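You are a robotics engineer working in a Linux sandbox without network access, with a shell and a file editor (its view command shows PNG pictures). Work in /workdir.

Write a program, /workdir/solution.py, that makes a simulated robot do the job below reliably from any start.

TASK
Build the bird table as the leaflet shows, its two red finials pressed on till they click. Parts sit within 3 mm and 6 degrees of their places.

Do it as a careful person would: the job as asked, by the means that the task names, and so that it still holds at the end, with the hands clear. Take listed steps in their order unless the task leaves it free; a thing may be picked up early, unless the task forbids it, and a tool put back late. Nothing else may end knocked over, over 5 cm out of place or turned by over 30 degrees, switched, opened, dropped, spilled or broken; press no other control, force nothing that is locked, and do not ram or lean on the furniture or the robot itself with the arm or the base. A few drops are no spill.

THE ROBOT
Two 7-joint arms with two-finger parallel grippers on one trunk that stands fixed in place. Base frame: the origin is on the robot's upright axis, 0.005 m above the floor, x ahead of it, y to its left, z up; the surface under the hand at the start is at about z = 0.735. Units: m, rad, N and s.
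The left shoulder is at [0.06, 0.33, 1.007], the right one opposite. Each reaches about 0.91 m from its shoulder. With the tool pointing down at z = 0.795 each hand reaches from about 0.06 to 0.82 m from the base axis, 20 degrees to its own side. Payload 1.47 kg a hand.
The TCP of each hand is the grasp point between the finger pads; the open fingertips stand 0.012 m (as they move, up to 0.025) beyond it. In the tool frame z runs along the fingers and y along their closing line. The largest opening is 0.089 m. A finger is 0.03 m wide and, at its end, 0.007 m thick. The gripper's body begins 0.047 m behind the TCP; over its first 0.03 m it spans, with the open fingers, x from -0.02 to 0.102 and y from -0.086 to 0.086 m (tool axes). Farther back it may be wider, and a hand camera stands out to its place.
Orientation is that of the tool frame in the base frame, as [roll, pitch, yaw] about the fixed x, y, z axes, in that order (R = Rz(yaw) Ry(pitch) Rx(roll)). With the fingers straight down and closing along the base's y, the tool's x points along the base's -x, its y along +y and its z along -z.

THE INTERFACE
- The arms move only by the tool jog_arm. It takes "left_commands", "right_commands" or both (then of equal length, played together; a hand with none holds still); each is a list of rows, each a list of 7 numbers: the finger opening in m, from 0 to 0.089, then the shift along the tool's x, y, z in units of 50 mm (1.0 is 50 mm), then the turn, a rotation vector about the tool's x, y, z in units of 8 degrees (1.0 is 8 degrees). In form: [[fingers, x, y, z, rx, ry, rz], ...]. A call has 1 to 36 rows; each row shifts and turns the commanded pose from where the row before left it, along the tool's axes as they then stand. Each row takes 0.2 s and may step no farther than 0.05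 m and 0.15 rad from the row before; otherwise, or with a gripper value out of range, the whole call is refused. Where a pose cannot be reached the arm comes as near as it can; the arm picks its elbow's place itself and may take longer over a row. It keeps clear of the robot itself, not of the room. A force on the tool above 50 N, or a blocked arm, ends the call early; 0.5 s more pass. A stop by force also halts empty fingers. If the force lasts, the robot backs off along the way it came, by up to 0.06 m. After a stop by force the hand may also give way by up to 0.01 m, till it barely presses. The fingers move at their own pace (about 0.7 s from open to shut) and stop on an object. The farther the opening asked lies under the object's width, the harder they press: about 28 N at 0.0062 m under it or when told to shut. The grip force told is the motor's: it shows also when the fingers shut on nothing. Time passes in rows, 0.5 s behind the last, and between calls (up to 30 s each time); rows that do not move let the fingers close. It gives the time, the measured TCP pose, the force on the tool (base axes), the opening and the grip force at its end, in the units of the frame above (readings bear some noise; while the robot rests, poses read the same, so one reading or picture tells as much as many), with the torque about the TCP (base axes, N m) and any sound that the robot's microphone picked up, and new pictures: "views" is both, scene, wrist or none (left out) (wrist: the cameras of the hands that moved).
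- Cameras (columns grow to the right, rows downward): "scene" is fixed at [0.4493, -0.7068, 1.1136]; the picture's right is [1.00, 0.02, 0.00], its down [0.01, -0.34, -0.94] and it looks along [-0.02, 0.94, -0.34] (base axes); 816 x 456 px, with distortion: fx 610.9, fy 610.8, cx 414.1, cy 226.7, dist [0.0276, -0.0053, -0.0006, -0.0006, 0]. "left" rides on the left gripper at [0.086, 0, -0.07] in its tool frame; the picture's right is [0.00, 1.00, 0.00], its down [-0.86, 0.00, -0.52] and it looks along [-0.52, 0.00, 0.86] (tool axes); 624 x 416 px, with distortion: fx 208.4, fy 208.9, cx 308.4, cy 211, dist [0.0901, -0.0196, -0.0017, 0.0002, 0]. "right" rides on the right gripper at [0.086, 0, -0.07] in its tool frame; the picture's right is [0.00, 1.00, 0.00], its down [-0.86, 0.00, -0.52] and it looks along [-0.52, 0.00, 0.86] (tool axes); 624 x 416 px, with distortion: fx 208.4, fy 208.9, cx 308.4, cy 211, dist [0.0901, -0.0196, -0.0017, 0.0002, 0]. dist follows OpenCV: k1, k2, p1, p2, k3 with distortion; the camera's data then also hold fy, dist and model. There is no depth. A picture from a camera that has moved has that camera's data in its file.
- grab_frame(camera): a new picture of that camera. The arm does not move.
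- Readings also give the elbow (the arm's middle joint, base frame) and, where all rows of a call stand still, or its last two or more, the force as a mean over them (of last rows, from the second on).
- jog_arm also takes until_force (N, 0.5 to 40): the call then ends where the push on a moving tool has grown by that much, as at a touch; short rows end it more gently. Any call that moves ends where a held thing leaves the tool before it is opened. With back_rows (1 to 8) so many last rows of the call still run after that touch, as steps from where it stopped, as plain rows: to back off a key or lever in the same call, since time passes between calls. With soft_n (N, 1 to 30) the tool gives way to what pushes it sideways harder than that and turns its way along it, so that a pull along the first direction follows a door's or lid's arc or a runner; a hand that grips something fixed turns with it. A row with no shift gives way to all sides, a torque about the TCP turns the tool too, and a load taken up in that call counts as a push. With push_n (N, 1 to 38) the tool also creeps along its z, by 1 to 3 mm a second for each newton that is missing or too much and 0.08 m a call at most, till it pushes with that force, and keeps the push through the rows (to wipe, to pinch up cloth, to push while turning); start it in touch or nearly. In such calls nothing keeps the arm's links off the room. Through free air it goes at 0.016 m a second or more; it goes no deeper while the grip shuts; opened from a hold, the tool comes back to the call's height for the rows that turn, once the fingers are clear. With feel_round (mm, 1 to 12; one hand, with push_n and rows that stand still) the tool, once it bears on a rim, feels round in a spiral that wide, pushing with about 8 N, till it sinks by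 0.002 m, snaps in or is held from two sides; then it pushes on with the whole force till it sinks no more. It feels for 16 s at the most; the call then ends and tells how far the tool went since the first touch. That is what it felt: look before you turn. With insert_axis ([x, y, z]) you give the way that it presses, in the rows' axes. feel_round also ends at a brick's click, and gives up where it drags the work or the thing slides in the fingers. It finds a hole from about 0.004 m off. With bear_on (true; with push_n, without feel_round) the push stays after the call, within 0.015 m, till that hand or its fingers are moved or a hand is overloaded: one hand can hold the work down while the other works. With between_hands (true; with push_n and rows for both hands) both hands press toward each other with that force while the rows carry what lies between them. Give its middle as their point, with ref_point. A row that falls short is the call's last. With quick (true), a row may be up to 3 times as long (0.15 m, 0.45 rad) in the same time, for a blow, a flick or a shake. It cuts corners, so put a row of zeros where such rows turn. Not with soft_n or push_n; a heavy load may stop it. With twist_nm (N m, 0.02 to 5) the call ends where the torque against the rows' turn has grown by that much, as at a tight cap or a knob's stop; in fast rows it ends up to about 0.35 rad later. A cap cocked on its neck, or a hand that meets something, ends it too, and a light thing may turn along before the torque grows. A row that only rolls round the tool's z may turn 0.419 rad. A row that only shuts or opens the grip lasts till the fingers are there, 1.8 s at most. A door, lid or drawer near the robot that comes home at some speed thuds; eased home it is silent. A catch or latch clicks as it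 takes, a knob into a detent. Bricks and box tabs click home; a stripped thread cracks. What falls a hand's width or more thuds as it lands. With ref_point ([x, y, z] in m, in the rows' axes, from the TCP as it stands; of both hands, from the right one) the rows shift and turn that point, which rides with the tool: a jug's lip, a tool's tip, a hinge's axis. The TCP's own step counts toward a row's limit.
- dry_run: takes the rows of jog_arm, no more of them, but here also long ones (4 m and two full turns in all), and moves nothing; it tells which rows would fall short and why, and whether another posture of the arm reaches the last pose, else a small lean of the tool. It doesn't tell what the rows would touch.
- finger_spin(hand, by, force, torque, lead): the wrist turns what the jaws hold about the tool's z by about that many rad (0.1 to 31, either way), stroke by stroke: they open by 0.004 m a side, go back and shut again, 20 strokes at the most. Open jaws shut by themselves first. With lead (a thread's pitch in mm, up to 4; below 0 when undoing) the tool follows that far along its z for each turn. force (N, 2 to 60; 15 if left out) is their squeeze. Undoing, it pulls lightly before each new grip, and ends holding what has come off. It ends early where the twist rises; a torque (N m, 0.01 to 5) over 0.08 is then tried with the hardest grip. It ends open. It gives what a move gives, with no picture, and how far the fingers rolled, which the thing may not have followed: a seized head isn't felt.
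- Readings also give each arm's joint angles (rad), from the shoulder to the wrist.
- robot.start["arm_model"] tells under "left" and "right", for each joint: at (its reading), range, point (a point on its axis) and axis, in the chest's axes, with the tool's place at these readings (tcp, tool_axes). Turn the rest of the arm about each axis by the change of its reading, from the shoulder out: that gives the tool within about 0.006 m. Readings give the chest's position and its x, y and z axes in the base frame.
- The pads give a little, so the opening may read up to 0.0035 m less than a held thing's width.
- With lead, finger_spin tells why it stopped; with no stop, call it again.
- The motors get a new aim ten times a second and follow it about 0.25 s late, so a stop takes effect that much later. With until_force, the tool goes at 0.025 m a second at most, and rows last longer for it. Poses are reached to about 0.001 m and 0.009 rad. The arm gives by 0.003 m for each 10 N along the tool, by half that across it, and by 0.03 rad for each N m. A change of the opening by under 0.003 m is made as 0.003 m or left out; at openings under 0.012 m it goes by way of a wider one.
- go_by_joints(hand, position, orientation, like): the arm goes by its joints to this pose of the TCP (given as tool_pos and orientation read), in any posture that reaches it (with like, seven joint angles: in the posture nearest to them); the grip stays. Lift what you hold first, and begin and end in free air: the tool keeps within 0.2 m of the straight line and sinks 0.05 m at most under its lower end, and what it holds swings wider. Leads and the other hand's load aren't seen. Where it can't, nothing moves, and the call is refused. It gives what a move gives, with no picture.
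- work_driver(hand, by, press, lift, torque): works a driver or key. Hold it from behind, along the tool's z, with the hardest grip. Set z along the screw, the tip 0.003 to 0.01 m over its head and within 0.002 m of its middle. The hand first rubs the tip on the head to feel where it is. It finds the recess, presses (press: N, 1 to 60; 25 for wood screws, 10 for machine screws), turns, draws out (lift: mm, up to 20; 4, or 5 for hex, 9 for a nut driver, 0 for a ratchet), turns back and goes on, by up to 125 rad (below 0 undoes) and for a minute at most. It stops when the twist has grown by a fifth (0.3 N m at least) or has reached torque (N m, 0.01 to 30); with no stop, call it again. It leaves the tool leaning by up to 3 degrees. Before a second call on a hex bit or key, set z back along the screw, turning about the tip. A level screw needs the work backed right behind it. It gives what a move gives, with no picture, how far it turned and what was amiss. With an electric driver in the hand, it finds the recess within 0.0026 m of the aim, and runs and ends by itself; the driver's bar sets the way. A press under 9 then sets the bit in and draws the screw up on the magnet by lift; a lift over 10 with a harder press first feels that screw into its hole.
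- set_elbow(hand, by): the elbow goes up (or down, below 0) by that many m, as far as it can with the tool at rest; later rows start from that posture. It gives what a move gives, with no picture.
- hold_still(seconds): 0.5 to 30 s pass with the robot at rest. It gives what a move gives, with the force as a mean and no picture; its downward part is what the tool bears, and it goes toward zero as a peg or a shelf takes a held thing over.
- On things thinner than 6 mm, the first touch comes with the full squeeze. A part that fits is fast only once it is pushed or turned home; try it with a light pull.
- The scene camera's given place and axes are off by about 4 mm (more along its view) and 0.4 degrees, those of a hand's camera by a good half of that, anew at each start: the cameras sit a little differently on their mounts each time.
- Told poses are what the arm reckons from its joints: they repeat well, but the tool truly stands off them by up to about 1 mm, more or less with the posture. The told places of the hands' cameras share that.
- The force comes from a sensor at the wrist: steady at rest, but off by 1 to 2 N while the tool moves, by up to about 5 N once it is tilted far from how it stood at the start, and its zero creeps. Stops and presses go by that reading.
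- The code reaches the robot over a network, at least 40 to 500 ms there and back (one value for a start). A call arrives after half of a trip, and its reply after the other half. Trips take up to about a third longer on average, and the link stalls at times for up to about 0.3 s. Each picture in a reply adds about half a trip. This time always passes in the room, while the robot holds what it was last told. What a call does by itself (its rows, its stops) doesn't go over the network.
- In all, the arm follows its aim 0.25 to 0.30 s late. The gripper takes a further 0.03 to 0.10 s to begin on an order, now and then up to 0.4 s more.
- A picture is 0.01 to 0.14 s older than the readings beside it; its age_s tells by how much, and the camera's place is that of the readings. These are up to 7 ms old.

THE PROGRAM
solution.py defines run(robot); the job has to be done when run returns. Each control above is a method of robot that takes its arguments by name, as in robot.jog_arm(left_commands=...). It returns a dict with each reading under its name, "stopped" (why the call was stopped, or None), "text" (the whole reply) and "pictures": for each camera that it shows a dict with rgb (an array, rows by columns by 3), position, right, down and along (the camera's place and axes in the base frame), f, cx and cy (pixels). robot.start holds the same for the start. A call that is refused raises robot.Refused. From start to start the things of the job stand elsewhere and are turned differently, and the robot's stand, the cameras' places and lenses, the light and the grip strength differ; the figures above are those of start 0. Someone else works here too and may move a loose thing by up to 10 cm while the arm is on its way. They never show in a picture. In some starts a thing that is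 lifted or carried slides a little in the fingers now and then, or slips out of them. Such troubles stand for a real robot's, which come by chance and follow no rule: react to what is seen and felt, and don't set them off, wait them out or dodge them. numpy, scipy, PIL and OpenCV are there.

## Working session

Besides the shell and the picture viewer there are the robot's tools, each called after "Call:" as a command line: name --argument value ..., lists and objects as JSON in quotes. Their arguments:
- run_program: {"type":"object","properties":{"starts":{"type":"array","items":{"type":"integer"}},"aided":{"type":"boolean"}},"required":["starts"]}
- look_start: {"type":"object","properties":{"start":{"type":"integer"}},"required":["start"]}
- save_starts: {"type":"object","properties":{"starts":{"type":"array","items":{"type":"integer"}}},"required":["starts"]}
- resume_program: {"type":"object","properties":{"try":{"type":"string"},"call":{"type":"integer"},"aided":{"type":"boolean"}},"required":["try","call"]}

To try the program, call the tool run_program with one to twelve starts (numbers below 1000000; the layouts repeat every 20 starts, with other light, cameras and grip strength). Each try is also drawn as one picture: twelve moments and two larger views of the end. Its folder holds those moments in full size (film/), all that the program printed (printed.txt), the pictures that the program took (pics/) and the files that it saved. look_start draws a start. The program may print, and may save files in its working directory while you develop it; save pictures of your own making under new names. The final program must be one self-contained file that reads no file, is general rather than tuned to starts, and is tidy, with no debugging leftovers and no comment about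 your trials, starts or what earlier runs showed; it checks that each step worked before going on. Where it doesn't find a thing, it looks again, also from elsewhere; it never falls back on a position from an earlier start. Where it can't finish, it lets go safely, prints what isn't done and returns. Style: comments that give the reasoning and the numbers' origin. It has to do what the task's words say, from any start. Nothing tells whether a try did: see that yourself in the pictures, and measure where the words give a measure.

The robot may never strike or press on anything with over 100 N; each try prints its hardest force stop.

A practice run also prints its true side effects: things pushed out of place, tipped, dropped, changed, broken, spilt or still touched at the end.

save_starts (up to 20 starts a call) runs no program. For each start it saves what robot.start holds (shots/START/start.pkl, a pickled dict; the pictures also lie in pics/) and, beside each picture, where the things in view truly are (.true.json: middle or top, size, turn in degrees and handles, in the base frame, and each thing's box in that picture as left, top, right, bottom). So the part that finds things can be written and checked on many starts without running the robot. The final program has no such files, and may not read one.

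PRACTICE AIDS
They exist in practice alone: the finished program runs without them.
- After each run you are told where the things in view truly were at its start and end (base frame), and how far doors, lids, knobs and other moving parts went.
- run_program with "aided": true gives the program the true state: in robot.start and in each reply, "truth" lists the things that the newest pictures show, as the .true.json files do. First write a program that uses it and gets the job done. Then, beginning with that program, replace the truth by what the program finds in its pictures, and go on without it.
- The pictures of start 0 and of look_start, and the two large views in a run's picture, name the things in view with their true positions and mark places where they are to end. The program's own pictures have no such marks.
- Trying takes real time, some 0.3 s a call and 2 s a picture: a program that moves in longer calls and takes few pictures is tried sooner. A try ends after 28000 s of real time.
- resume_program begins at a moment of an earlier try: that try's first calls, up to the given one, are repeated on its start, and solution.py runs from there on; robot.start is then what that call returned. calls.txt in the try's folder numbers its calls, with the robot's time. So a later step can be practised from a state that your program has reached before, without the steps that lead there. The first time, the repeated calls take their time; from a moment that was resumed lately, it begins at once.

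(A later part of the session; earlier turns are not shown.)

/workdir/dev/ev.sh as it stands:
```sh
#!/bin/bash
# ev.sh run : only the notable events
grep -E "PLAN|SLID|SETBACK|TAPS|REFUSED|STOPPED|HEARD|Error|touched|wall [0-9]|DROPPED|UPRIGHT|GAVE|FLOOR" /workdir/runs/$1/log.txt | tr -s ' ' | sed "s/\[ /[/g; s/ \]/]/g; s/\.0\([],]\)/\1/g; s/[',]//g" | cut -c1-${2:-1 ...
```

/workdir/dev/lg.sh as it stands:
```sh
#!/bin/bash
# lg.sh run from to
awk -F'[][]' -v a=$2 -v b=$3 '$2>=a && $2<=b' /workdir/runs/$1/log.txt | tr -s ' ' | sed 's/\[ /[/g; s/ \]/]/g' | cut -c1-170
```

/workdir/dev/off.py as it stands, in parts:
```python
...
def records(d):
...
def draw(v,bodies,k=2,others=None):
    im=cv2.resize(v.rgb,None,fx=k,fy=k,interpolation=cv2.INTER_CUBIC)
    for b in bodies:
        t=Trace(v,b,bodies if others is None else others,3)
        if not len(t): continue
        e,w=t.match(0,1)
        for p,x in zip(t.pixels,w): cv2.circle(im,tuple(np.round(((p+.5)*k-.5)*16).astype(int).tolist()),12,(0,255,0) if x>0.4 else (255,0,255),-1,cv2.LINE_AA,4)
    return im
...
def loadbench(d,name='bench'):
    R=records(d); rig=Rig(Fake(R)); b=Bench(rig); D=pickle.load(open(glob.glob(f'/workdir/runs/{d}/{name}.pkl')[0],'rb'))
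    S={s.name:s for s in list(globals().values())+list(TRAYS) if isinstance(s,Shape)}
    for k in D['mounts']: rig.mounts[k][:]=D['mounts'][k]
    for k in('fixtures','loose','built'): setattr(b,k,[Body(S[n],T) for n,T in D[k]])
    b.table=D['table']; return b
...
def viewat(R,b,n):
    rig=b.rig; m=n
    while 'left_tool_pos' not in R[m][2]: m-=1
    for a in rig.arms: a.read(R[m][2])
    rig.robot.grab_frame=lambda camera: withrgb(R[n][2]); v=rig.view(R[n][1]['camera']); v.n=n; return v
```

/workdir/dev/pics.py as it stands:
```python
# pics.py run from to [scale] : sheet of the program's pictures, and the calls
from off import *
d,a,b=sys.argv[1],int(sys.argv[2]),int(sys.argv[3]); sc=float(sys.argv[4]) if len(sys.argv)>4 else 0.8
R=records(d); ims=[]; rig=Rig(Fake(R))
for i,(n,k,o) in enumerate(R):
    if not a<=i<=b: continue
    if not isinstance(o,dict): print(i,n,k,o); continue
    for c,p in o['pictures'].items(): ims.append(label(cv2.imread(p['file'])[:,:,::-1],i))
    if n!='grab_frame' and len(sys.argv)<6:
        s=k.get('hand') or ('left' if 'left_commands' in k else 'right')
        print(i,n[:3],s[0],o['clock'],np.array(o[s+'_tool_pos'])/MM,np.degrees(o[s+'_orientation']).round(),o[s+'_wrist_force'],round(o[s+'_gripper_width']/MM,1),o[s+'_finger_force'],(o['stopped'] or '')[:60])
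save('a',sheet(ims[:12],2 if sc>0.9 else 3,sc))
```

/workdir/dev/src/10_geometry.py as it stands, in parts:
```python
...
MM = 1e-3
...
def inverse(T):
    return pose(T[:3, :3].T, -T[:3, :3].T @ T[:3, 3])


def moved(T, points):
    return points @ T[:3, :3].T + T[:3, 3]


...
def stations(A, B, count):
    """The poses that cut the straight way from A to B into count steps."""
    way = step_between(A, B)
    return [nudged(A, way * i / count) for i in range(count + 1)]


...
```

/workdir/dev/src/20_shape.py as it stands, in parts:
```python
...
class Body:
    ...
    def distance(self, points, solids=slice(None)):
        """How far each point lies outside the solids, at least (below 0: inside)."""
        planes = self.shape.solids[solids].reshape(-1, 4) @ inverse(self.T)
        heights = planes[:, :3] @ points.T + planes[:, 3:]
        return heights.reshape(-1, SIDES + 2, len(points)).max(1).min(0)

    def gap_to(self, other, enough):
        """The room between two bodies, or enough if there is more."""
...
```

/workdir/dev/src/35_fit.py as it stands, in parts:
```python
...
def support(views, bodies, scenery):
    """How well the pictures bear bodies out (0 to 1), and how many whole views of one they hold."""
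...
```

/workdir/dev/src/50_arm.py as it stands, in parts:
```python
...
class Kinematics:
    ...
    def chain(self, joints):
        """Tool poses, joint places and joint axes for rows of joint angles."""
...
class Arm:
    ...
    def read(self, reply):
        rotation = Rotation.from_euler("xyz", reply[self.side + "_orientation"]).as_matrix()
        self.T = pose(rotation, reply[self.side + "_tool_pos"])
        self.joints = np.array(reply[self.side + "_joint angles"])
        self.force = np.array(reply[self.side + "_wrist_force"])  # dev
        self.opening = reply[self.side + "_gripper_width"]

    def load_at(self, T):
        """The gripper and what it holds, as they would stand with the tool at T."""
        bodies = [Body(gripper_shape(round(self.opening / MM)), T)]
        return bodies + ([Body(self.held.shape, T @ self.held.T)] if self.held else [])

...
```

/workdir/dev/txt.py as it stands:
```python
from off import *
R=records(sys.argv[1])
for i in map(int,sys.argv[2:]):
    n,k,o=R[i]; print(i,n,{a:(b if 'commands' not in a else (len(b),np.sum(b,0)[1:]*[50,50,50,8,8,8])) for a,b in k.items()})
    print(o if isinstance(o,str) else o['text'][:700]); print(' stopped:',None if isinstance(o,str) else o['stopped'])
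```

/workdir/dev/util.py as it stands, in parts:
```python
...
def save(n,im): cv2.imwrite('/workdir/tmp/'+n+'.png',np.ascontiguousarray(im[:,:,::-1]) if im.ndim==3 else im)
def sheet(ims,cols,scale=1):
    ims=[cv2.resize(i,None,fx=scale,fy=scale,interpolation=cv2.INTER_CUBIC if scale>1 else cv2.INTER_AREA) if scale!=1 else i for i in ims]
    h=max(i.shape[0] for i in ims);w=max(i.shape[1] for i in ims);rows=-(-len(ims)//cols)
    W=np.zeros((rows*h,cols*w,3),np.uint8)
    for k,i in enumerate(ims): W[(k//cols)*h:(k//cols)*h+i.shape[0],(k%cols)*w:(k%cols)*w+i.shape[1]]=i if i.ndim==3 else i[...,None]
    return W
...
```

View /workdir/tmp/a.png

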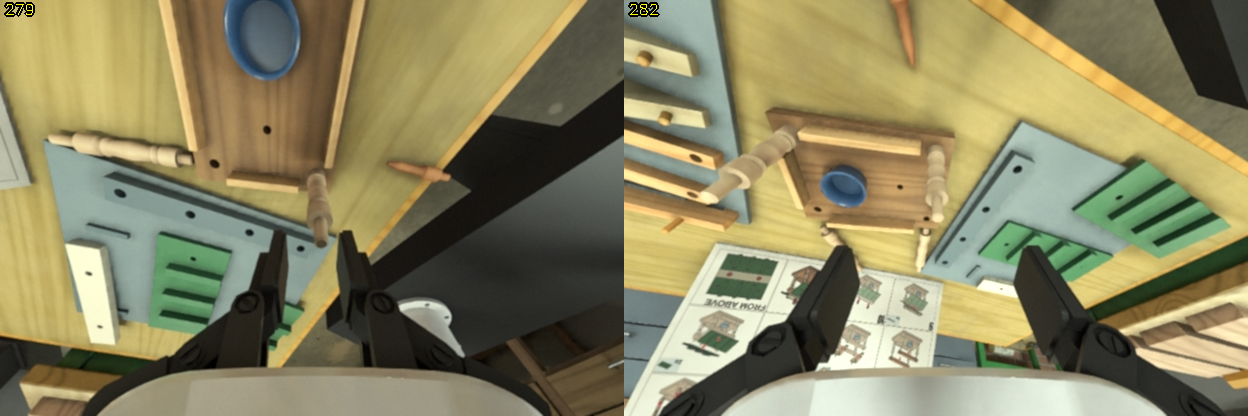

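```bash
cd /workdir/dev && python pics.py 018_start81 260 279 1;  python txt.py 018_start81 272 273 275 276 2>&1 | grep -v "^right_\|chest\|finger_f\|elbow\|joint" | cut -c1-330; grep HEARD ../runs/018_start81/log.txt; ls ../runs/018_start81/film; cat ../runs/018_start81/calls.txt | sed -n 268,282p | cut -c1-150
```

```text
261 jog l 504.2 [351.3 300.  913.1] [180.   0. -14.] [-0.7, 0.1, -0.3] 29.6 0.0 
262 jog l 507.5 [351.3 300.2 868.1] [180.   0. -14.] [-0.4, 0.1, -0.3] 29.6 0.1 
264 jog l 509.8 [351.2 300.2 868. ] [-180.    0.  -14.] [-0.6, -0.2, -0.3] 19.6 27.8 
265 jog l 511.4 [351.4 299.7 898. ] [-180.    0.  -14.] [-0.5, 0.2, -0.8] 19.6 28.2 
266 go_ l 513.1 [389.1 215.9 899.6] [180.  -0. -52.] [-0.7, 0.0, -0.3] 19.6 28.3 
267 jog l 514.2 [403.5 211.5 899.2] [180.   0. -52.] [-0.7, 0.0, -0.4] 19.6 28.3 
269 jog l 516.0 [404.4 211.3 881.5] [180.   0. -52.] [-0.6, 0.0, -0.4] 19.6 28.5 
271 jog l 517.9 [404.5 211.3 878.2] [180.   0. -52.] [-0.5, 0.2, -0.3] 19.6 28.0 
272 jog l 520.4 [404.3 211.6 872.2] [180.   0. -52.] [-0.5, 0.3, 0.1] 19.6 28.0 stopped in row 8 (left hand): the force on the tool changed 
273 jog l 522.2 [404.5 211.6 871.7] [180.   0. -52.] [-0.6, 0.2, -0.3] 19.6 28.1 stopped in row 5 (left hand): the force on the tool changed 
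274 jog l 523.4 [404.6 211.8 873.7] [180.   0. -52.] [-0.7, 0.1, -0.3] 19.6 28.1 
275 jog l 525.2 [404.6 210.3 872.5] [-180.    0.  -52.] [-0.4, 0.5, 0.3] 19.6 27.8 stopped in row 5 (left hand): the force on the tool changed 
276 jog l 529.4 [404.4 210.7 859.8] [180.   0. -52.] [-0.8, 0.1, 0.5] 19.6 28.2 stopped in row 17 (left hand): the force on the tool changed
277 jog l 530.6 [404.5 210.6 859.8] [180.   0. -52.] [-0.6, 0.1, -0.1] 30.4 0.1 
278 jog l 532.5 [404.7 210.6 914.8] [-180.    0.  -52.] [-0.5, 0.1, -0.5] 30.4 0.2 
272 jog_arm {'left_commands': (28, array([ 0.02, -0.04, 27.97,  0.  ,  0.  ,  0.  ])), 'until_force': 3.0}
clock: 520.4
left_tool_pos: [0.4043, 0.2116, 0.8722]
left_orientation: [3.14, 0.002, -0.91]
left_wrist_force: [-0.5, 0.3, 0.1]
left_moment: [0.03, -0.04, 0.0]
left_gripper_width: 0.0196
 stopped: stopped in row 8 (left hand): the force on the tool changed by as much as was asked; the commanded pose now lies on the row's line, as far along as the tool got
273 jog_arm {'left_commands': (22, array([ 0.02, -0.03, 21.97,  0.  ,  0.  ,  0.  ])), 'until_force': 6.0}
clock: 522.2
left_tool_pos: [0.4045, 0.2116, 0.8717]
left_orientation: [3.14, 0.0, -0.91]
left_wrist_force: [-0.6, 0.2, -0.3]
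left_moment: [-0.01, -0.07, 0.0]
left_gripper_width: 0.0196
che
 stopped: stopped in row 5 (left hand): the force on the tool changed by as much as was asked; the commanded pose now lies on the row's line, as far along as the tool got
275 jog_arm {'left_commands': (24, array([ 0.02, -0.04, 23.47,  0.  ,  0.  ,  0.  ])), 'until_force': 3.0}
clock: 525.2
left_tool_pos: [0.4046, 0.2103, 0.8725]
left_orientation: [-3.141, 0.0, -0.91]
left_wrist_force: [-0.4, 0.5, 0.3]
left_moment: [0.0, -0.08, -0.01]
left_gripper_width: 0.0196
c
 stopped: stopped in row 5 (left hand): the force on the tool changed by as much as was asked; the commanded pose now lies on the row's line, as far along as the tool got
276 jog_arm {'left_commands': (23, array([ 0.02, -0.03, 22.27,  0.  ,  0.  ,  0.  ])), 'until_force': 6.0}
clock: 529.4
left_tool_pos: [0.4044, 0.2107, 0.8598]
left_orientation: [3.14, 0.0, -0.91]
left_wrist_force: [-0.8, 0.1, 0.5]
left_moment: [0.0, -0.06, 0.0]
left_gripper_width: 0.0196
 stopped: stopped in row 17 (left hand): the force on the tool changed by as much as was asked; the commanded pose now lies on the row's line, as far along as the tool got
00_0s.png
01_18s.png
02_61s.png
03_127s.png
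04_162s.png
05_204s.png
06_253s.png
07_318s.png
08_399s.png
09_523s.png
10_669s.png
11_794s.png
268 514.5 s grab_frame
269 516.0 s jog_arm
270 516.3 s grab_frame
271 517.9 s jog_arm
272 520.4 s jog_arm
273 522.2 s jog_arm
274 523.4 s jog_arm
275 525.2 s jog_arm
276 529.4 s jog_arm
277 530.6 s jog_arm
278 532.5 s jog_arm
279 532.8 s grab_frame
280 535.5 s go_by_joints
281 536.9 s jog_arm
282 537.2 s grab_frame
```

View /workdir/tmp/a.png

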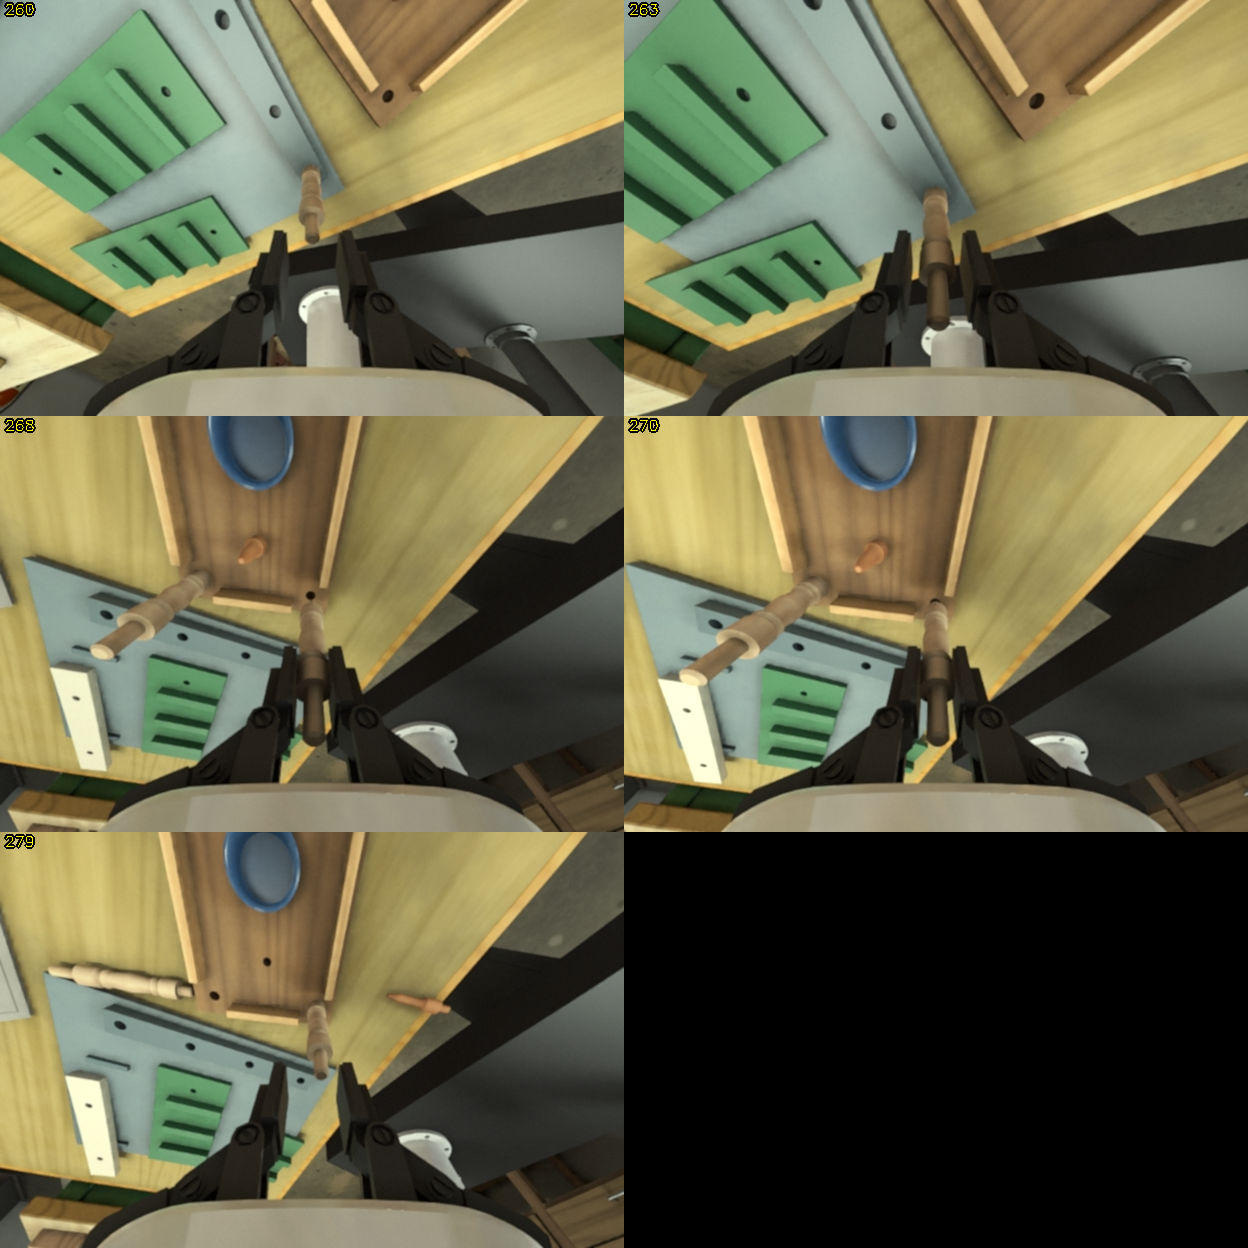

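```bash
cd /workdir/dev && ./ev.sh 018_start84 | awk -F'[][]' '$2>400' | head -40; grep "built \[" ../runs/018_start84/log.txt | tail -9 | sed 's/\], \[.*//; s/0\././g; s/,//g' ; grep " floor \[" ../runs/018_start84/log.txt | tr -s ' ' | awk -F'[][]' '$2>500 && $2<900' | cut -c1-100
```

```text
[405] PLAN roof panel True 3.1 (left [15 13] [0 -5 39])
[414] SETBACK a roof panel has been moved
[423] PLAN roof panel True 3.4 (left [30 1] [-0 1 40])
[438] TAPS roof panel 1 0.9
[444] PLAN roof panel True 2.4 (left [0 27] [-0 0 37])
[460] TAPS roof panel 1 -0.1
[466] PLAN ridge cap False 5.5 (left [28 29] [-86 0 31])
[477] REFUSED go_by_joints it found no way there; nothing moved
[478] REFUSED go_by_joints it found no way there; nothing moved
[487] PLAN ridge cap True 1.1 (left [0 0] [-0 0 27])
[492] touched [0.45 -0.22 -3.5 -0.14 -0.02 -0.09] room 3.5 error -0.0
[497] STOPPED stopped in row 5 (left hand): the held thing left the tool; the commanded pose is now the measured one
[498] SETBACK the ridge cap slipped out of the fingers
[507] PLAN ridge cap True 1.9 (left [0 0] [-0 0 27])
[513] touched [-0.28 0.38 -2.5 -0.18 -0.27 0.08] room 2.25 error -0.3
[517] STOPPED stopped in row 4 (left hand): the held thing left the tool; the commanded pose is now the measured one
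[518] SETBACK the ridge cap slipped out of the fingers
[527] PLAN ridge cap True 2.5 (left [0 0] [-0 0 27])
[533] touched [-0.19 0.07 -2.72 -0.09 -0.02 0.27] room 2.5 error -0.2
[545] TAPS ridge cap 1 -0.8
[551] PLAN finial False 7.7 (right [50 45] [-22 0 32])
[560] touched [1.32 0.27 -0.95 0.15 -0.06 0.04] room 1.25 error -0.4
[572] PLAN finial True 2.5 (left [14 14] [-5 0 32])
[583] touched [0.16 0. -3.69 -0.13 -0.13 0.15] room 3.25 error -0.4
[599] FLOOR SEARCH floor [494.15 13.59 748.75] [-4.01 -2.72 -11.85]
[654] FLOOR SEARCH floor [492.92 12.86 746.22] [-1.15 -3.45 -13.11]
[709] FLOOR SEARCH floor [494.19 14.51 750.24] [2.46 3.71 167.92]
[764] FLOOR SEARCH floor [637.69 166.02 750.01] [1.9 -1.13 168.72]
[808] SETBACK the finial does not go in
[839] FLOOR SEARCH floor [542.71 186.72 759.5] [-2.51 2.82 167.37]
[839] PLAN finial True 2.3 (right [14 14] [-5 0 32])
[860] FLOOR SEARCH floor [501.72 6.16 754.41] [1.5 1.94 167.18]
[914] FLOOR SEARCH floor [640.72 60.39 755.63] [1.46 -0.4 -35.94]
[917] SETBACK the right arm fell short
[922] SETBACK the finial slipped out of the fingers
[931] PLAN finial False 6.7 (right [49 45] [-24 0 31])
[937] touched [1.98 -0.34 -1.76 0.04 0.04 0.04] room 2.0 error -0.7
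[949] PLAN finial True 1.5 (left [0 1] [-0 0 29])
[960] touched [-0.04 0.44 -4.38 0.21 0. 0.16] room 4.0 error -0.4
[976] FLOOR SEARCH floor [534.66 187.58 747.25] [-1.54 -5.67 -13.13]
[327]   built [[.5 .7 .5 .6 .5 .5 .6 .6 .4 .7 .3 .8
[350]   built [[.6 .5 .6 .4 .8 .7 .6 .4 .2 .7 .6 .7 .6
[376]   built [[.5 .4 .4 .5 .6 .5 .8 .5 .5 .2 .1 .5 .5 .6
[405]   built [[.5 .4 .6 .3 .7 .5 .7 .3 .6 .5 .3 .7 .6 .6 .7
[444]   built [[.2 .2 .2 .0 .0 .2 .3 .0 .1 .0 .1 .0 .6 .2 .3 .6
[466]   built [[.1 .0 .0 .0 .0 .0 .0 .0 .0 .0 .0 .0 .0 .1 .2 .5 .7
[551]   built [[.0 .0 .0 .0 .0 .0 .0 .0 .0 .0 .0 .0 .0 .3 .4 .2 .5 .6
[991]   built [[.1 .0 .0 .0 .0 .0 .0 .0 .0 .0 .0 .0 .0 .2 .1 .2 .4 .3 .3
[1096]   built [[.1 .1 .0 .0 .0 .0 .0 .1 .1 .0 .0 .0 .0 .1 .2 .3 .4 .3 .3
[507] floor [-0.73 -0.46 -0.11 -0.02 0.02 -0.26] 0.56 9.1
[527] floor [-0.31 0.11 0.06 0.01 0.05 -0.07] 0.57 8.7
[541] floor [ 1.21 0.5 0.13 0.02 -0.01 0.43] 0.64 1.3
[543] floor [-0.56 -0.06 0.25 0.02 -0. -0.01] 0.63 1.4
[551] floor [ 0.41 0.07 -0.13 0.02 -0.01 -0.01] 0.47 5.9
[590] floor [-2.45 -3.39 0.06 0. -0. -1.39] 0.27 2.0
[599] FLOOR SEARCH floor [494.15 13.59 748.75] [ -4.01 -2.72 -11.85]
[599] floor [-0.37 -1.02 -0.28 0.09 0.02 -0.39] 0.19 16.2
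[603] floor [ 2.02 1.89 0.05 -0.01 0.01 -0.4 ] 0.25 1.9
[645] floor [-1.42 -1.11 0.11 -0. -0. 0.83] 0.25 2.0
[654] FLOOR SEARCH floor [492.92 12.86 746.22] [ -1.15 -3.45 -13.11]
[654] floor [-0.36 -0.84 -0.2 0.08 0.02 -0.55] 0.19 16.2
[658] floor [ 1.72 1.69 0.05 -0.01 0. -0.03] 0.24 1.9
[700] floor [-0.5 -0.93 0.09 -0.01 0. -0.05] 0.26 2.0
[709] FLOOR SEARCH floor [494.19 14.51 750.24] [ 2.46 3.71 167.92]
[709] floor [-0.52 -1.15 0.02 0.1 0. -0.24] 0.19 16.2
[713] floor [-0.6 -0.24 -0.04 -0.01 -0. 0.37] 0.24 1.9
[755] floor [ 0.03 1.39 0.12 -0. -0. 0.63] 0.25 2.0
[764] FLOOR SEARCH floor [637.69 166.02 750.01] [ 1.9 -1.13 168.72]
[764] floor [-0.65 -1.51 -0.16 0.06 0.04 -0.47] 0.18 16.3
[768] floor [ 1.9 2.1 0.09 -0.01 0. -0.29] 0.24 1.9
[827] floor [ 0.79 -1.15 0.06 0.06 0.05 0.03] 0.18 16.2
[839] FLOOR SEARCH floor [542.71 186.72 759.5 ] [ -2.51 2.82 167.37]
[839] floor [-2.16 -2.93 0.04 0.03 -0.04 -0.6 ] 0.21 12.7
[852] floor [-2.93 -2.71 -0.02 -0. -0.01 1.48] 0.28 2.1
[860] FLOOR SEARCH floor [501.72 6.16 754.41] [ 1.5 1.94 167.18]
[860] floor [ 1.33 1.86 -0.26 0.06 -0.05 -0.4 ] 0.32 11.7
[864] floor [-2.03 -2.36 -0. 0.01 -0. 0.77] 0.28 2.0
```

```bash
cd /workdir/dev && ./lg.sh 018_start84 541 590 | grep -v built | cut -c1-130; python pics.py 018_start84 545 590 0.66 | cut -c1-110
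```

```text
[541] in hand 0.91 [0.24 0.18 0. -0.07 0.17 -0.03] loose 0.91 [0.23 0.18 0.16 -0.09 0.12 -0.03] 
[541] floor [1.21 0.5 0.13 0.02 -0.01 0.43] 0.64 1.3
[543] in hand 0.82 [-0.15 0.07 0. -0.1 -0.1 -0.] loose 0.86 [-0.62 0.08 0.23 -0.07 -0.09 0.] 
[543] floor [-0.56 -0.06 0.25 0.02 -0. -0.01] 0.63 1.4
[543] mates 1 [0. 0. 0. 0. 0. 0.]
[545] down 3.0 [0.49 0.3 -0.77] [0.6 -0.5 0.1]
[545] TAPS ridge cap 1 -0.8
[551] floor [0.41 0.07 -0.13 0.02 -0.01 -0.01] 0.47 5.9
[551] SITS ridge cap [0.86 0.02 0.31 0.26 0.77 0.77 0.78] 1.7 0.8 [0.66 0.1 -0.26]
[551] PLAN finial False 7.7 ('right', [50, 45], [-22.0, 0.0, 32.0])
[557] confirm 0.75 [-0.87 0.61 0.] rival 0.75 1
[560] touched [1.32 0.27 -0.95 0.15 -0.06 0.04] room 1.25 error -0.4
[562] confirm 0.67 [-0.02 0.03 0.52] rival 0.6 1
[563] gripped -0.4 [0.92 0.26 -0.57 -0.11 -0.06 0.26] [0.1 -0.9 -0.2]
[568] in hand 0.49 [0.22 0.16 0. -0.02 0.03 -0.02] loose 0.52 [0.49 0.18 0.44 -0.03 -3.07 -0.02] 
[570] put down [0.09 -0.26 2.25]
[572] PLAN finial True 2.5 ('left', [14, 14], [-5.0, 0.0, 32.0])
[580] confirm 0.7 [3.19 0.7 0.] rival 0.72 1
[583] touched [0.16 0. -3.69 -0.13 -0.13 0.15] room 3.25 error -0.4
[585] confirm 0.63 [0.26 -0.18 1.36] rival 0.54 1
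[586] gripped -0.3 [-0.14 0.03 -1.91 -0.07 -0.13 -0.08] [0.4 -0.5 -0.6]
[590] in hand 0.29 [0.39 0.02 0.01 0.03 -0.06 0.] loose 0.48 [0.75 -0.12 0.27 -0.05 -2.56 0.01] 
[590] floor [-2.45 -3.39 0.06 0. -0. -1.39] 0.27 2.0
545 jog l 1120.3 [640.3  59.8 946.3] [180.   0. -37.] [0.6, -0.5, 0.1] 36.0 22.5 stopped in row 32 (left hand)
546 jog l 1121.6 [640.3  59.7 946.3] [180.   0. -36.] [0.3, -0.3, -0.7] 46.0 0.0 
547 jog l 1123.5 [ 641.    59.9 1001.4] [180.   0. -36.] [0.4, -0.2, -0.9] 46.0 0.2 
549 go_ l 1127.8 [ 618.6   54.1 1055. ] [ 180.   10. -166.] [0.6, -0.1, -0.8] 46.0 0.0 
550 jog l 1129.3 [ 618.6   54.  1055. ] [ 180.   10. -166.] [0.5, -0.2, -0.6] 88.8 0.0 
552 jog r 1161.5 [ 330.1 -549.8 1069.9] [-180.   -0.  -90.] [0.9, -0.4, -0.6] 26.4 0.1 
553 go_ l 1164.6 [ 546.3  388.3 1088.1] [-175.   -1.  -38.] [0.6, -0.1, -0.4] 88.8 0.0 
554 go_ l 1167.5 [ 330.2  550.1 1069.9] [-180.    0.   90.] [0.8, -0.1, -0.7] 88.8 0.0 
555 go_ r 1169.5 [ 523.2 -564.7  979.4] [171. -33. -79.] [0.4, -0.6, -0.5] 26.4 0.0 
556 go_ r 1171.6 [ 693.5 -316.3  809.3] [180. -50. -49.] [0.5, -0.7, -0.4] 26.4 0.0 
558 jog r 1173.5 [ 697.1 -322.   803.4] [180. -50. -48.] [0.2, -0.7, -0.1] 26.4 0.0 
559 jog r 1176.8 [ 720.3 -347.7  774.5] [180. -50. -48.] [0.2, -0.8, 0.0] 26.4 0.1 
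560 jog r 1178.9 [ 720.6 -347.7  772.6] [180. -50. -48.] [0.3, -0.8, 0.4] 26.4 0.1 stopped in row 6 (right han
561 jog r 1180.1 [ 720.6 -347.6  773.3] [180. -50. -48.] [0.2, -0.8, -0.3] 26.4 0.2 
563 jog r 1182.2 [ 720.6 -347.6  773.3] [180. -50. -48.] [0.1, -0.9, -0.2] 16.4 18.4 
564 jog r 1183.9 [ 720.8 -348.3  803.7] [180. -50. -48.] [0.3, -0.9, -0.4] 16.4 18.9 
565 jog r 1186.6 [ 720.6 -348.2  961.4] [180. -50. -48.] [0.2, -1.1, -0.2] 16.4 17.9 
566 go_ r 1191.1 [469.4 -11.8 962. ] [-180.   45.  120.] [0.5, -0.9, -0.2] 16.0 18.5 
567 jog r 1193.5 [469.9 -12.4 801.8] [-180.   45.  120.] [0.3, -1.0, -0.5] 16.0 18.1 
569 jog r 1196.0 [469.7 -12.7 784.9] [-180.   45.  120.] [0.5, -0.9, -0.2] 16.0 18.2 
570 jog r 1198.6 [469.6 -12.4 779.2] [-180.   45.  120.] [0.5, -0.9, 0.5] 16.0 18.3 stopped in row 8 (right ha
571 jog r 1200.0 [469.6 -12.4 779.2] [-180.   45.  120.] [0.6, -0.9, -0.1] 26.8 0.1 
572 jog r 1201.9 [450.   21.6 817.8] [-180.   45.  120.] [0.4, -0.9, -0.4] 26.8 0.0 
573 jog l 1206.1 [ 330.1  550.2 1069.9] [180.   0.  90.] [0.4, -0.4, -0.6] 27.9 0.0 
574 jog r 1207.9 [450.   21.7 898. ] [-180.   45.  120.] [0.4, -1.0, -0.6] 26.8 0.0 
575 go_ r 1210.9 [ 499.5 -333.5  999.7] [160.  14.  11.] [0.6, -0.7, -0.3] 26.8 0.1 
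576 go_ r 1213.0 [ 329.7 -549.7 1070.2] [-180.    0.  -90.] [0.8, -0.3, -0.3] 26.8 0.0 
577 go_ l 1215.1 [ 515.   328.9 1018.5] [179.  -8.  39.] [0.6, 0.0, -0.6] 27.6 0.1 
578 go_ l 1217.8 [472.1 -26.6 949.7] [-180.  -15.  -15.] [0.6, -0.6, -0.4] 27.6 0.1 
579 jog l 1220.6 [472.6 -27.7 829.6] [-180.  -15.  -15.] [0.7, -0.6, -0.4] 27.6 0.1 
581 jog l 1222.5 [477.8 -27.8 820.4] [-180.  -15.  -15.] [0.5, -0.7, -0.3] 27.9 0.0 
582 jog l 1225.9 [488.5 -30.9 776.3] [-180.  -15.  -15.] [0.5, -0.6, -0.4] 27.6 0.1 
583 jog l 1228.0 [489.2 -30.9 773. ] [-180.  -15.  -15.] [0.7, -0.5, -0.5] 27.6 0.1 stopped in row 6 (left han
584 jog l 1229.2 [489.2 -30.9 775.8] [-180.  -15.  -15.] [0.5, -0.7, -0.5] 27.6 0.0 
586 jog l 1231.2 [489.3 -31.  775.8] [-180.  -15.  -15.] [0.4, -0.5, -0.6] 17.5 24.8 
587 jog l 1232.9 [489.  -30.6 806.4] [-180.  -15.  -15.] [0.6, -0.6, -0.6] 17.5 24.7 
588 jog l 1235.1 [488.1 -30.9 925.7] [-180.  -15.  -15.] [0.6, -0.7, -0.8] 17.5 24.8 
589 go_ l 1237.3 [695.5  23.3 999.7] [180. -15.  -8.] [0.5, -0.5, -0.2] 17.5 25.1 
```

View /workdir/tmp/a.png

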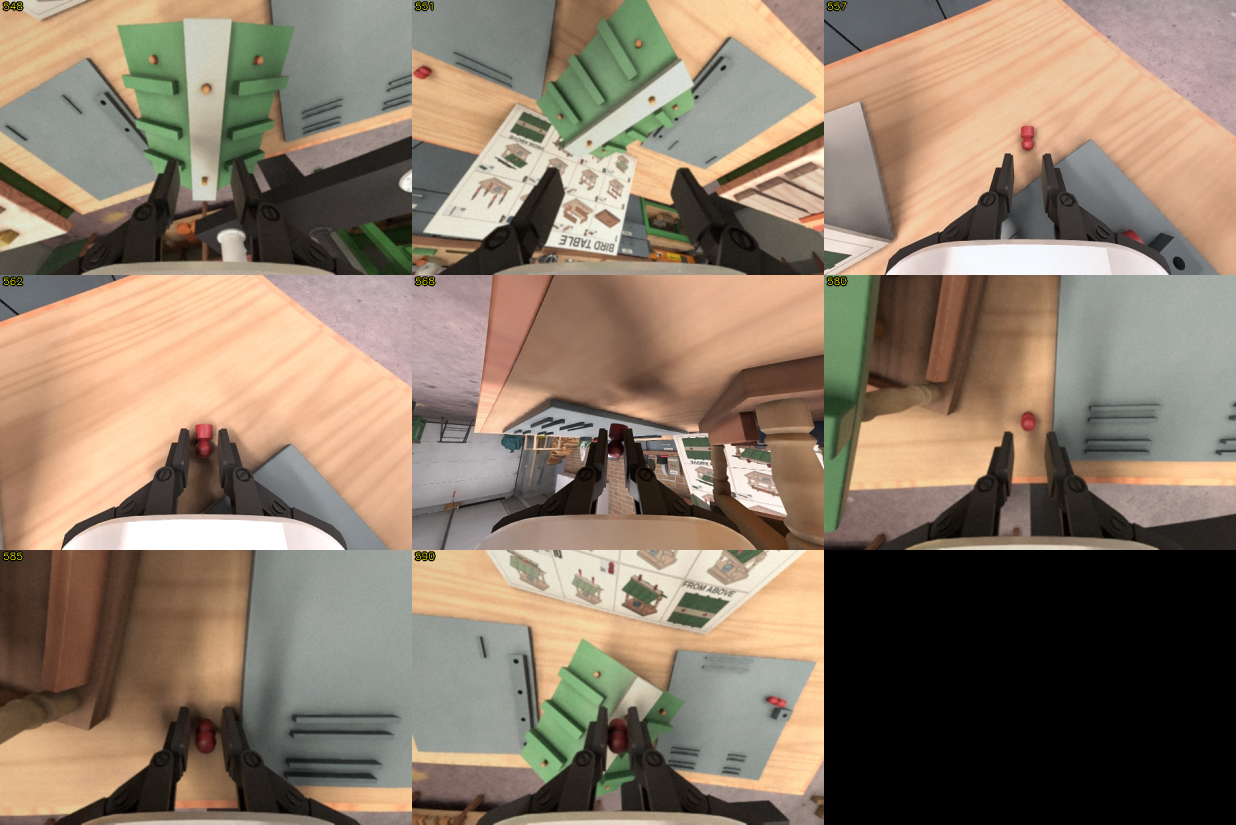

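```bash
cd /workdir/dev && cat > t20.py <<'E'
# clearance of each move to the built parts: t20.py run dump from to
from off import *
d,name,a0,a1=sys.argv[1],sys.argv[2],int(sys.argv[3]),int(sys.argv[4])
R=records(d); b=loadbench(d,name); rig=b.rig
for i,(n,k,o) in enumerate(R[:a1+1]):
    if not isinstance(o,dict) or 'left_tool_pos' not in o: continue
    old=[(a.T,a.joints) for a in rig.arms]
    for a in rig.arms: a.read(o)
    if i<a0: continue
    for a,(T0,q0) in zip(rig.arms,old):
        if np.abs(q0-a.joints).max()<0.01: continue
        Ts,P,_=a.kinematics.chain(np.linspace(q0,a.joints,21))
        if n!='go_by_joints': Ts=stations(T0,a.T,20)
        best=min((a.load_at(T)[0].gap_to(x,0.15),j,x.shape.name,m) for j,T in enumerate(Ts) for m,x in enumerate(b.built))
        pts=moved(b.built[best[3]].T,b.built[best[3]].shape.skin); g=a.load_at(Ts[best[1]])[0]
        p=pts[g.distance(pts).argmin()]
        print(i,n,a.side,round(best[0]/MM),best[1:3],(moved(inverse(g.T),p)/MM).round())
E
python t20.py 018_start84 bench18 549 590; cat > /tmp/q.py <<'E'
import sys; sys.path.insert(0,'/workdir/dev')
from off import *
d='018_start84'; R=records(d); b=loadbench(d,'bench18')
ims=[]
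for n in (568,580,585,590):
    v=viewat(R,b,n); ims.append(draw(v,b.built,1)); print(n,[(x.shape.name,np.round(support([v],[x],b.built),2).tolist()) for x in b.built if support([v],[x],b.built)[1]>0.05])
save(sheet(ims,2),'a')
E
python /tmp/q.py; cat util.py | head -30
```

```text
549 go_by_joints left 40 (2, 'ridge beam') [-55.  11.  63.]
553 go_by_joints left 53 (6, 'ridge beam') [ 90. -10. 116.]
554 go_by_joints left 150 (0, 'apple peg') [236. 224. 251.]
555 go_by_joints right 150 (0, 'apple peg') [-624. -277.  306.]
556 go_by_joints right 18 (20, 'gable') [ -84. -158. -211.]
558 jog_arm right 15 (20, 'gable') [ -82. -162. -218.]
559 jog_arm right 10 (5, 'gable') [ -82. -162. -229.]
564 jog_arm right 19 (8, 'gable') [ -91. -162. -256.]
565 jog_arm right 22 (0, 'gable') [-106. -162. -245.]
566 go_by_joints right 31 (16, 'ridge cap') [150.   1. -79.]
567 jog_arm right 2 (20, 'roof panel') [-26.  54. -80.]
569 jog_arm right 2 (0, 'roof panel') [-26.  54. -80.]
570 jog_arm right 5 (0, 'roof panel') [-34.  57. -90.]
572 jog_arm right 6 (0, 'roof panel') [-36.  58. -91.]
574 jog_arm right 9 (11, 'gable') [-19.  88.  -9.]
575 go_by_joints right 23 (0, 'roof panel') [14. 55. 16.]
576 go_by_joints right 150 (0, 'apple peg') [ 224. -407.   -8.]
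577 go_by_joints left 129 (20, 'roof panel') [-26. 159. 143.]
578 go_by_joints left 10 (13, 'ridge beam') [ 19. -12.  60.]
579 jog_arm left 8 (14, 'gable') [ 34. -95.  -5.]
581 jog_arm left 9 (0, 'gable') [ 48. -94. -39.]
582 jog_arm left 6 (5, 'gable') [ 40. -94. -55.]
587 jog_arm left 7 (17, 'gable') [ 40. -91. -59.]
588 jog_arm left 5 (1, 'gable') [ 39. -90. -55.]
589 go_by_joints left 20 (15, 'ridge cap') [-33. -35.  45.]
568 [('floor', [0.61, 0.4]), ('short slat', [0.68, 0.23]), ('long slat', [0.53, 0.7]), ('post', [0.35, 0.44]), ('post', [0.3, 0.4]), ('wall plate', [0.08, 0.29]), ('gable', [0.16, 0.16])]
580 [('floor', [0.21, 0.16]), ('long slat', [0.46, 0.42]), ('apple peg', [0.04, 0.37]), ('post', [0.08, 0.44]), ('roof panel', [0.04, 0.06])]
585 [('floor', [0.25, 0.13]), ('long slat', [0.32, 0.39]), ('post', [0.07, 0.19])]
590 [('floor', [0.34, 0.11]), ('gable', [0.01, 0.18]), ('gable', [0.02, 0.12]), ('ridge beam', [0.01, 0.11]), ('roof panel', [0.12, 0.72]), ('roof panel', [0.1, 0.45]), ('ridge cap', [0.24, 0.39])]
import json,numpy as np,cv2,glob,os,pickle
def load(path):
    path=path.replace('.png','')
    c=json.load(open(path+'.json'))
    for k in ('position','right','down','along','dist'): c[k]=np.array(c[k],float)
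    c['rgb']=cv2.imread(path+'.png')[:,:,::-1].copy(); c['name']=path
    return c
def proj(c,P):
    P=np.asarray(P,float); q=(P-c['position'])@np.array([c['right'],c['down'],c['along']]).T
    x=q[...,0]/q[...,2];y=q[...,1]/q[...,2];r=x*x+y*y;k1,k2,p1,p2,k3=c['dist']
    g=1+k1*r+k2*r*r+k3*r**3
    return np.stack([c['f']*(x*g+2*p1*x*y+p2*(r+2*x*x))+c['cx'],c['fy']*(y*g+p1*(r+2*y*y)+2*p2*x*y)+c['cy']],-1)
def save(n,im): cv2.imwrite('/workdir/tmp/'+n+'.png',np.ascontiguousarray(im[:,:,::-1]) if im.ndim==3 else im)
def sheet(ims,cols,scale=1):
    ims=[cv2.resize(i,None,fx=scale,fy=scale,interpolation=cv2.INTER_CUBIC if scale>1 else cv2.INTER_AREA) if scale!=1 else i for i in ims]
    h=max(i.shape[0] for i in ims);w=max(i.shape[1] for i in ims);rows=-(-len(ims)//cols)
    W=np.zeros((rows*h,cols*w,3),np.uint8)
    for k,i in enumerate(ims): W[(k//cols)*h:(k//cols)*h+i.shape[0],(k%cols)*w:(k%cols)*w+i.shape[1]]=i if i.ndim==3 else i[...,None]
    return W
def label(im,t):
    im=np.ascontiguousarray(im).copy(); cv2.putText(im,str(t),(4,14),0,0.5,(0,0,0),3); cv2.putText(im,str(t),(4,14),0,0.5,(255,255,0),1); return imTraceback (most recent call last):
  File "/tmp/q.py", line 7, in <module>
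    save(sheet(ims,2),'a')
    ~~~~^^^^^^^^^^^^^^^^^^
  File "/workdir/dev/util.py", line 13, in save
    def save(n,im): cv2.imwrite('/workdir/tmp/'+n+'.png',np.ascontiguousarray(im[:,:,::-1]) if im.ndim==3 else im)
                                ~~~~~~~~~~~~~~~^~
numpy._core._exceptions._UFuncNoLoopError: ufunc 'add' did not contain a loop with signature matching types (dtype('<U13'), dtype('uint8')) -> None
```

```bash
cd /workdir/dev && python - <<'E'
from util import *
ims=[cv2.imread(f'/workdir/runs/018_start81/film/{n}.png')[:,:,::-1] for n in('09_523s','10_669s')]
save('a',sheet(ims,2,0.8))
E
```

```text
(no output)
```

View /workdir/tmp/a.png

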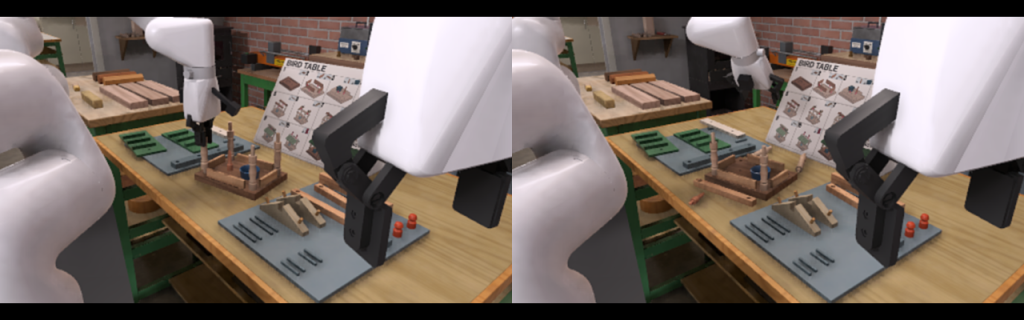

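```bash
cd /workdir/dev && ./lg.sh 018_start77 369 401 | grep -v built | cut -c1-130; python pics.py 018_start77 376 393 0.66 | cut -c1-110; python txt.py 018_start77 378 379 384 386 2>&1 | grep -v "^left_\|chest\|finger_f\|moment\|clock" | cut -c1-330
```

```text
[374] confirm 0.79 [-0.17 0.29 -0.03] rival 0.85 1
[377] confirm 0.8 [-0.23 0.02 0.64] rival 0.77 2
[378] gripped -0.0 [0.28 -0.4 -1.08 -0.13 -0.01 0.04] [0. 0.1 0.5]
[383] in hand 0.16 [0.12 0.95 0. 0.22 0.16 -0.45] loose 0.27 [-10.87 -0.38 10.24 -0.13 -0.57 -0.45] 
[383] floor [0.77 -0.2 0.27 0. 0.02 0.08] 0.68 6.1
[385] SETBACK the right arm fell short
[387] SETBACK the right arm fell short
[391] SETBACK the right arm fell short
[392] STOPPED stopped in row 5 (right hand): the held thing left the tool; the commanded pose is now the measured one
[393] SETBACK the gable slipped out of the fingers
376 jog r 731.5 [ 610.1 -135.6  781.4] [-180.    0.  -94.] [0.1, 0.0, 0.4] 27.9 0.1 
378 jog r 733.7 [ 609.3 -134.7  781.2] [-180.    0.  -94.] [0.0, 0.1, 0.5] 18.0 20.6 
379 jog r 735.1 [ 609.8 -134.6  812.5] [-180.    0.  -94.] [-0.3, 0.2, 0.1] 18.3 0.1 
380 jog r 737.6 [ 609.9 -135.4  971.5] [-180.    0.  -94.] [0.0, 0.1, -0.4] 18.0 19.6 
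381 go_ r 741.5 [544.5  96.8 971.9] [180.   0.  76.] [0.0, -0.2, -0.2] 18.0 19.8 
382 jog r 742.7 [544.9  96.9 929.2] [180.   0.  76.] [-0.2, -0.2, 0.2] 18.0 19.6 
384 jog r 744.7 [545.6  98.4 925.5] [179.  -1.  76.] [-2.8, -2.2, 17.3] 18.0 20.0 
385 hol r 747.0 [545.8  98.4 925.5] [179.  -1.  76.] [-2.4, -2.1, 17.1] 18.0 19.9 
386 jog r 749.7 [544.8  97.1 948.8] [180.   0.  76.] [0.0, -0.1, 0.2] 18.0 19.9 
387 hol r 752.0 [544.9  97.1 949.2] [180.   0.  76.] [0.1, 0.0, 0.0] 18.0 20.0 
388 jog r 754.5 [544.6  96.9 966.6] [180.   0.  76.] [0.1, 0.0, -0.1] 18.0 20.4 
389 go_ r 758.3 [ 570.7 -149.2  965.2] [180.  -0. -90.] [-0.1, 0.1, -0.1] 18.0 20.2 
390 jog r 760.6 [ 573.3 -149.9  812.2] [-180.    0.  -90.] [-3.3, -2.1, 12.8] 18.0 20.0 
391 hol r 762.8 [ 573.4 -149.8  812.2] [-180.    0.  -90.] [-2.8, -1.9, 12.9] 18.0 19.8 
392 jog r 765.2 [ 481.1 -181.2  805.9] [180.   0. -90.] [0.0, -0.2, 0.3] 9.6 0.2 stopped in row 5 (right hand)
393 hol r 767.5 [ 481.2 -181.2  805.7] [180.   0. -90.] [0.3, 0.0, 0.3] 9.6 0.2 
378 jog_arm {'right_commands': (1, array([0., 0., 0., 0., 0., 0.]))}
right_tool_pos: [0.6093, -0.1347, 0.7812]
right_orientation: [-3.135, 0.003, -1.637]
right_wrist_force: [0.0, 0.1, 0.5]
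right_mean force: [0.1, 0.07, 0.44]
right_gripper_width: 0.018
right_joint angles: [0.353, 0.606, -0.012, 1.761, 0.01, 0.768, 1.972]
right_elbow: [0.2569, -0.258, 1.
 stopped: None
379 jog_arm {'right_commands': (3, array([  0.08,  -0.13, -30.  ,   0.  ,   0.  ,   0.  ]))}
right_tool_pos: [0.6098, -0.1346, 0.8125]
right_orientation: [-3.135, 0.001, -1.639]
right_wrist_force: [-0.3, 0.2, 0.1]
right_gripper_width: 0.0183
right_joint angles: [0.356, 0.552, -0.016, 1.747, 0.01, 0.834, 1.972]
right_elbow: [0.246, -0.262, 1.2289]
right joints allow a turn about the tool's z of: [1.571, -5.585]
che
 stopped: None
384 jog_arm {'right_commands': (2, array([-0.16, -0.18, 17.71, -0.2 , -0.17,  0.37]))}
right_tool_pos: [0.5456, 0.0984, 0.9255]
right_orientation: [3.131, -0.01, 1.318]
right_wrist_force: [-2.8, -2.2, 17.3]
right_gripper_width: 0.018
right_joint angles: [0.696, 0.653, 0.042, 1.248, -0.03, 1.229, -0.578]
right_elbow: [0.2271, -0.188, 1.208]
right joints allow a turn about the tool's z of: [4.014, -2.618]
che
 stopped: None
386 jog_arm {'right_commands': (2, array([  0.4 ,   0.42, -39.89,   0.  ,   0.  ,   0.  ]))}
right_tool_pos: [0.5448, 0.0971, 0.9488]
right_orientation: [3.138, 0.002, 1.318]
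right_wrist_force: [0.0, -0.1, 0.2]
right_gripper_width: 0.018
right_joint angles: [0.695, 0.651, 0.045, 1.178, -0.033, 1.312, -0.578]
right_elbow: [0.2271, -0.188, 1.208]
right joints allow a turn about the tool's z of: [3.84, -2.618]
 stopped: None
```

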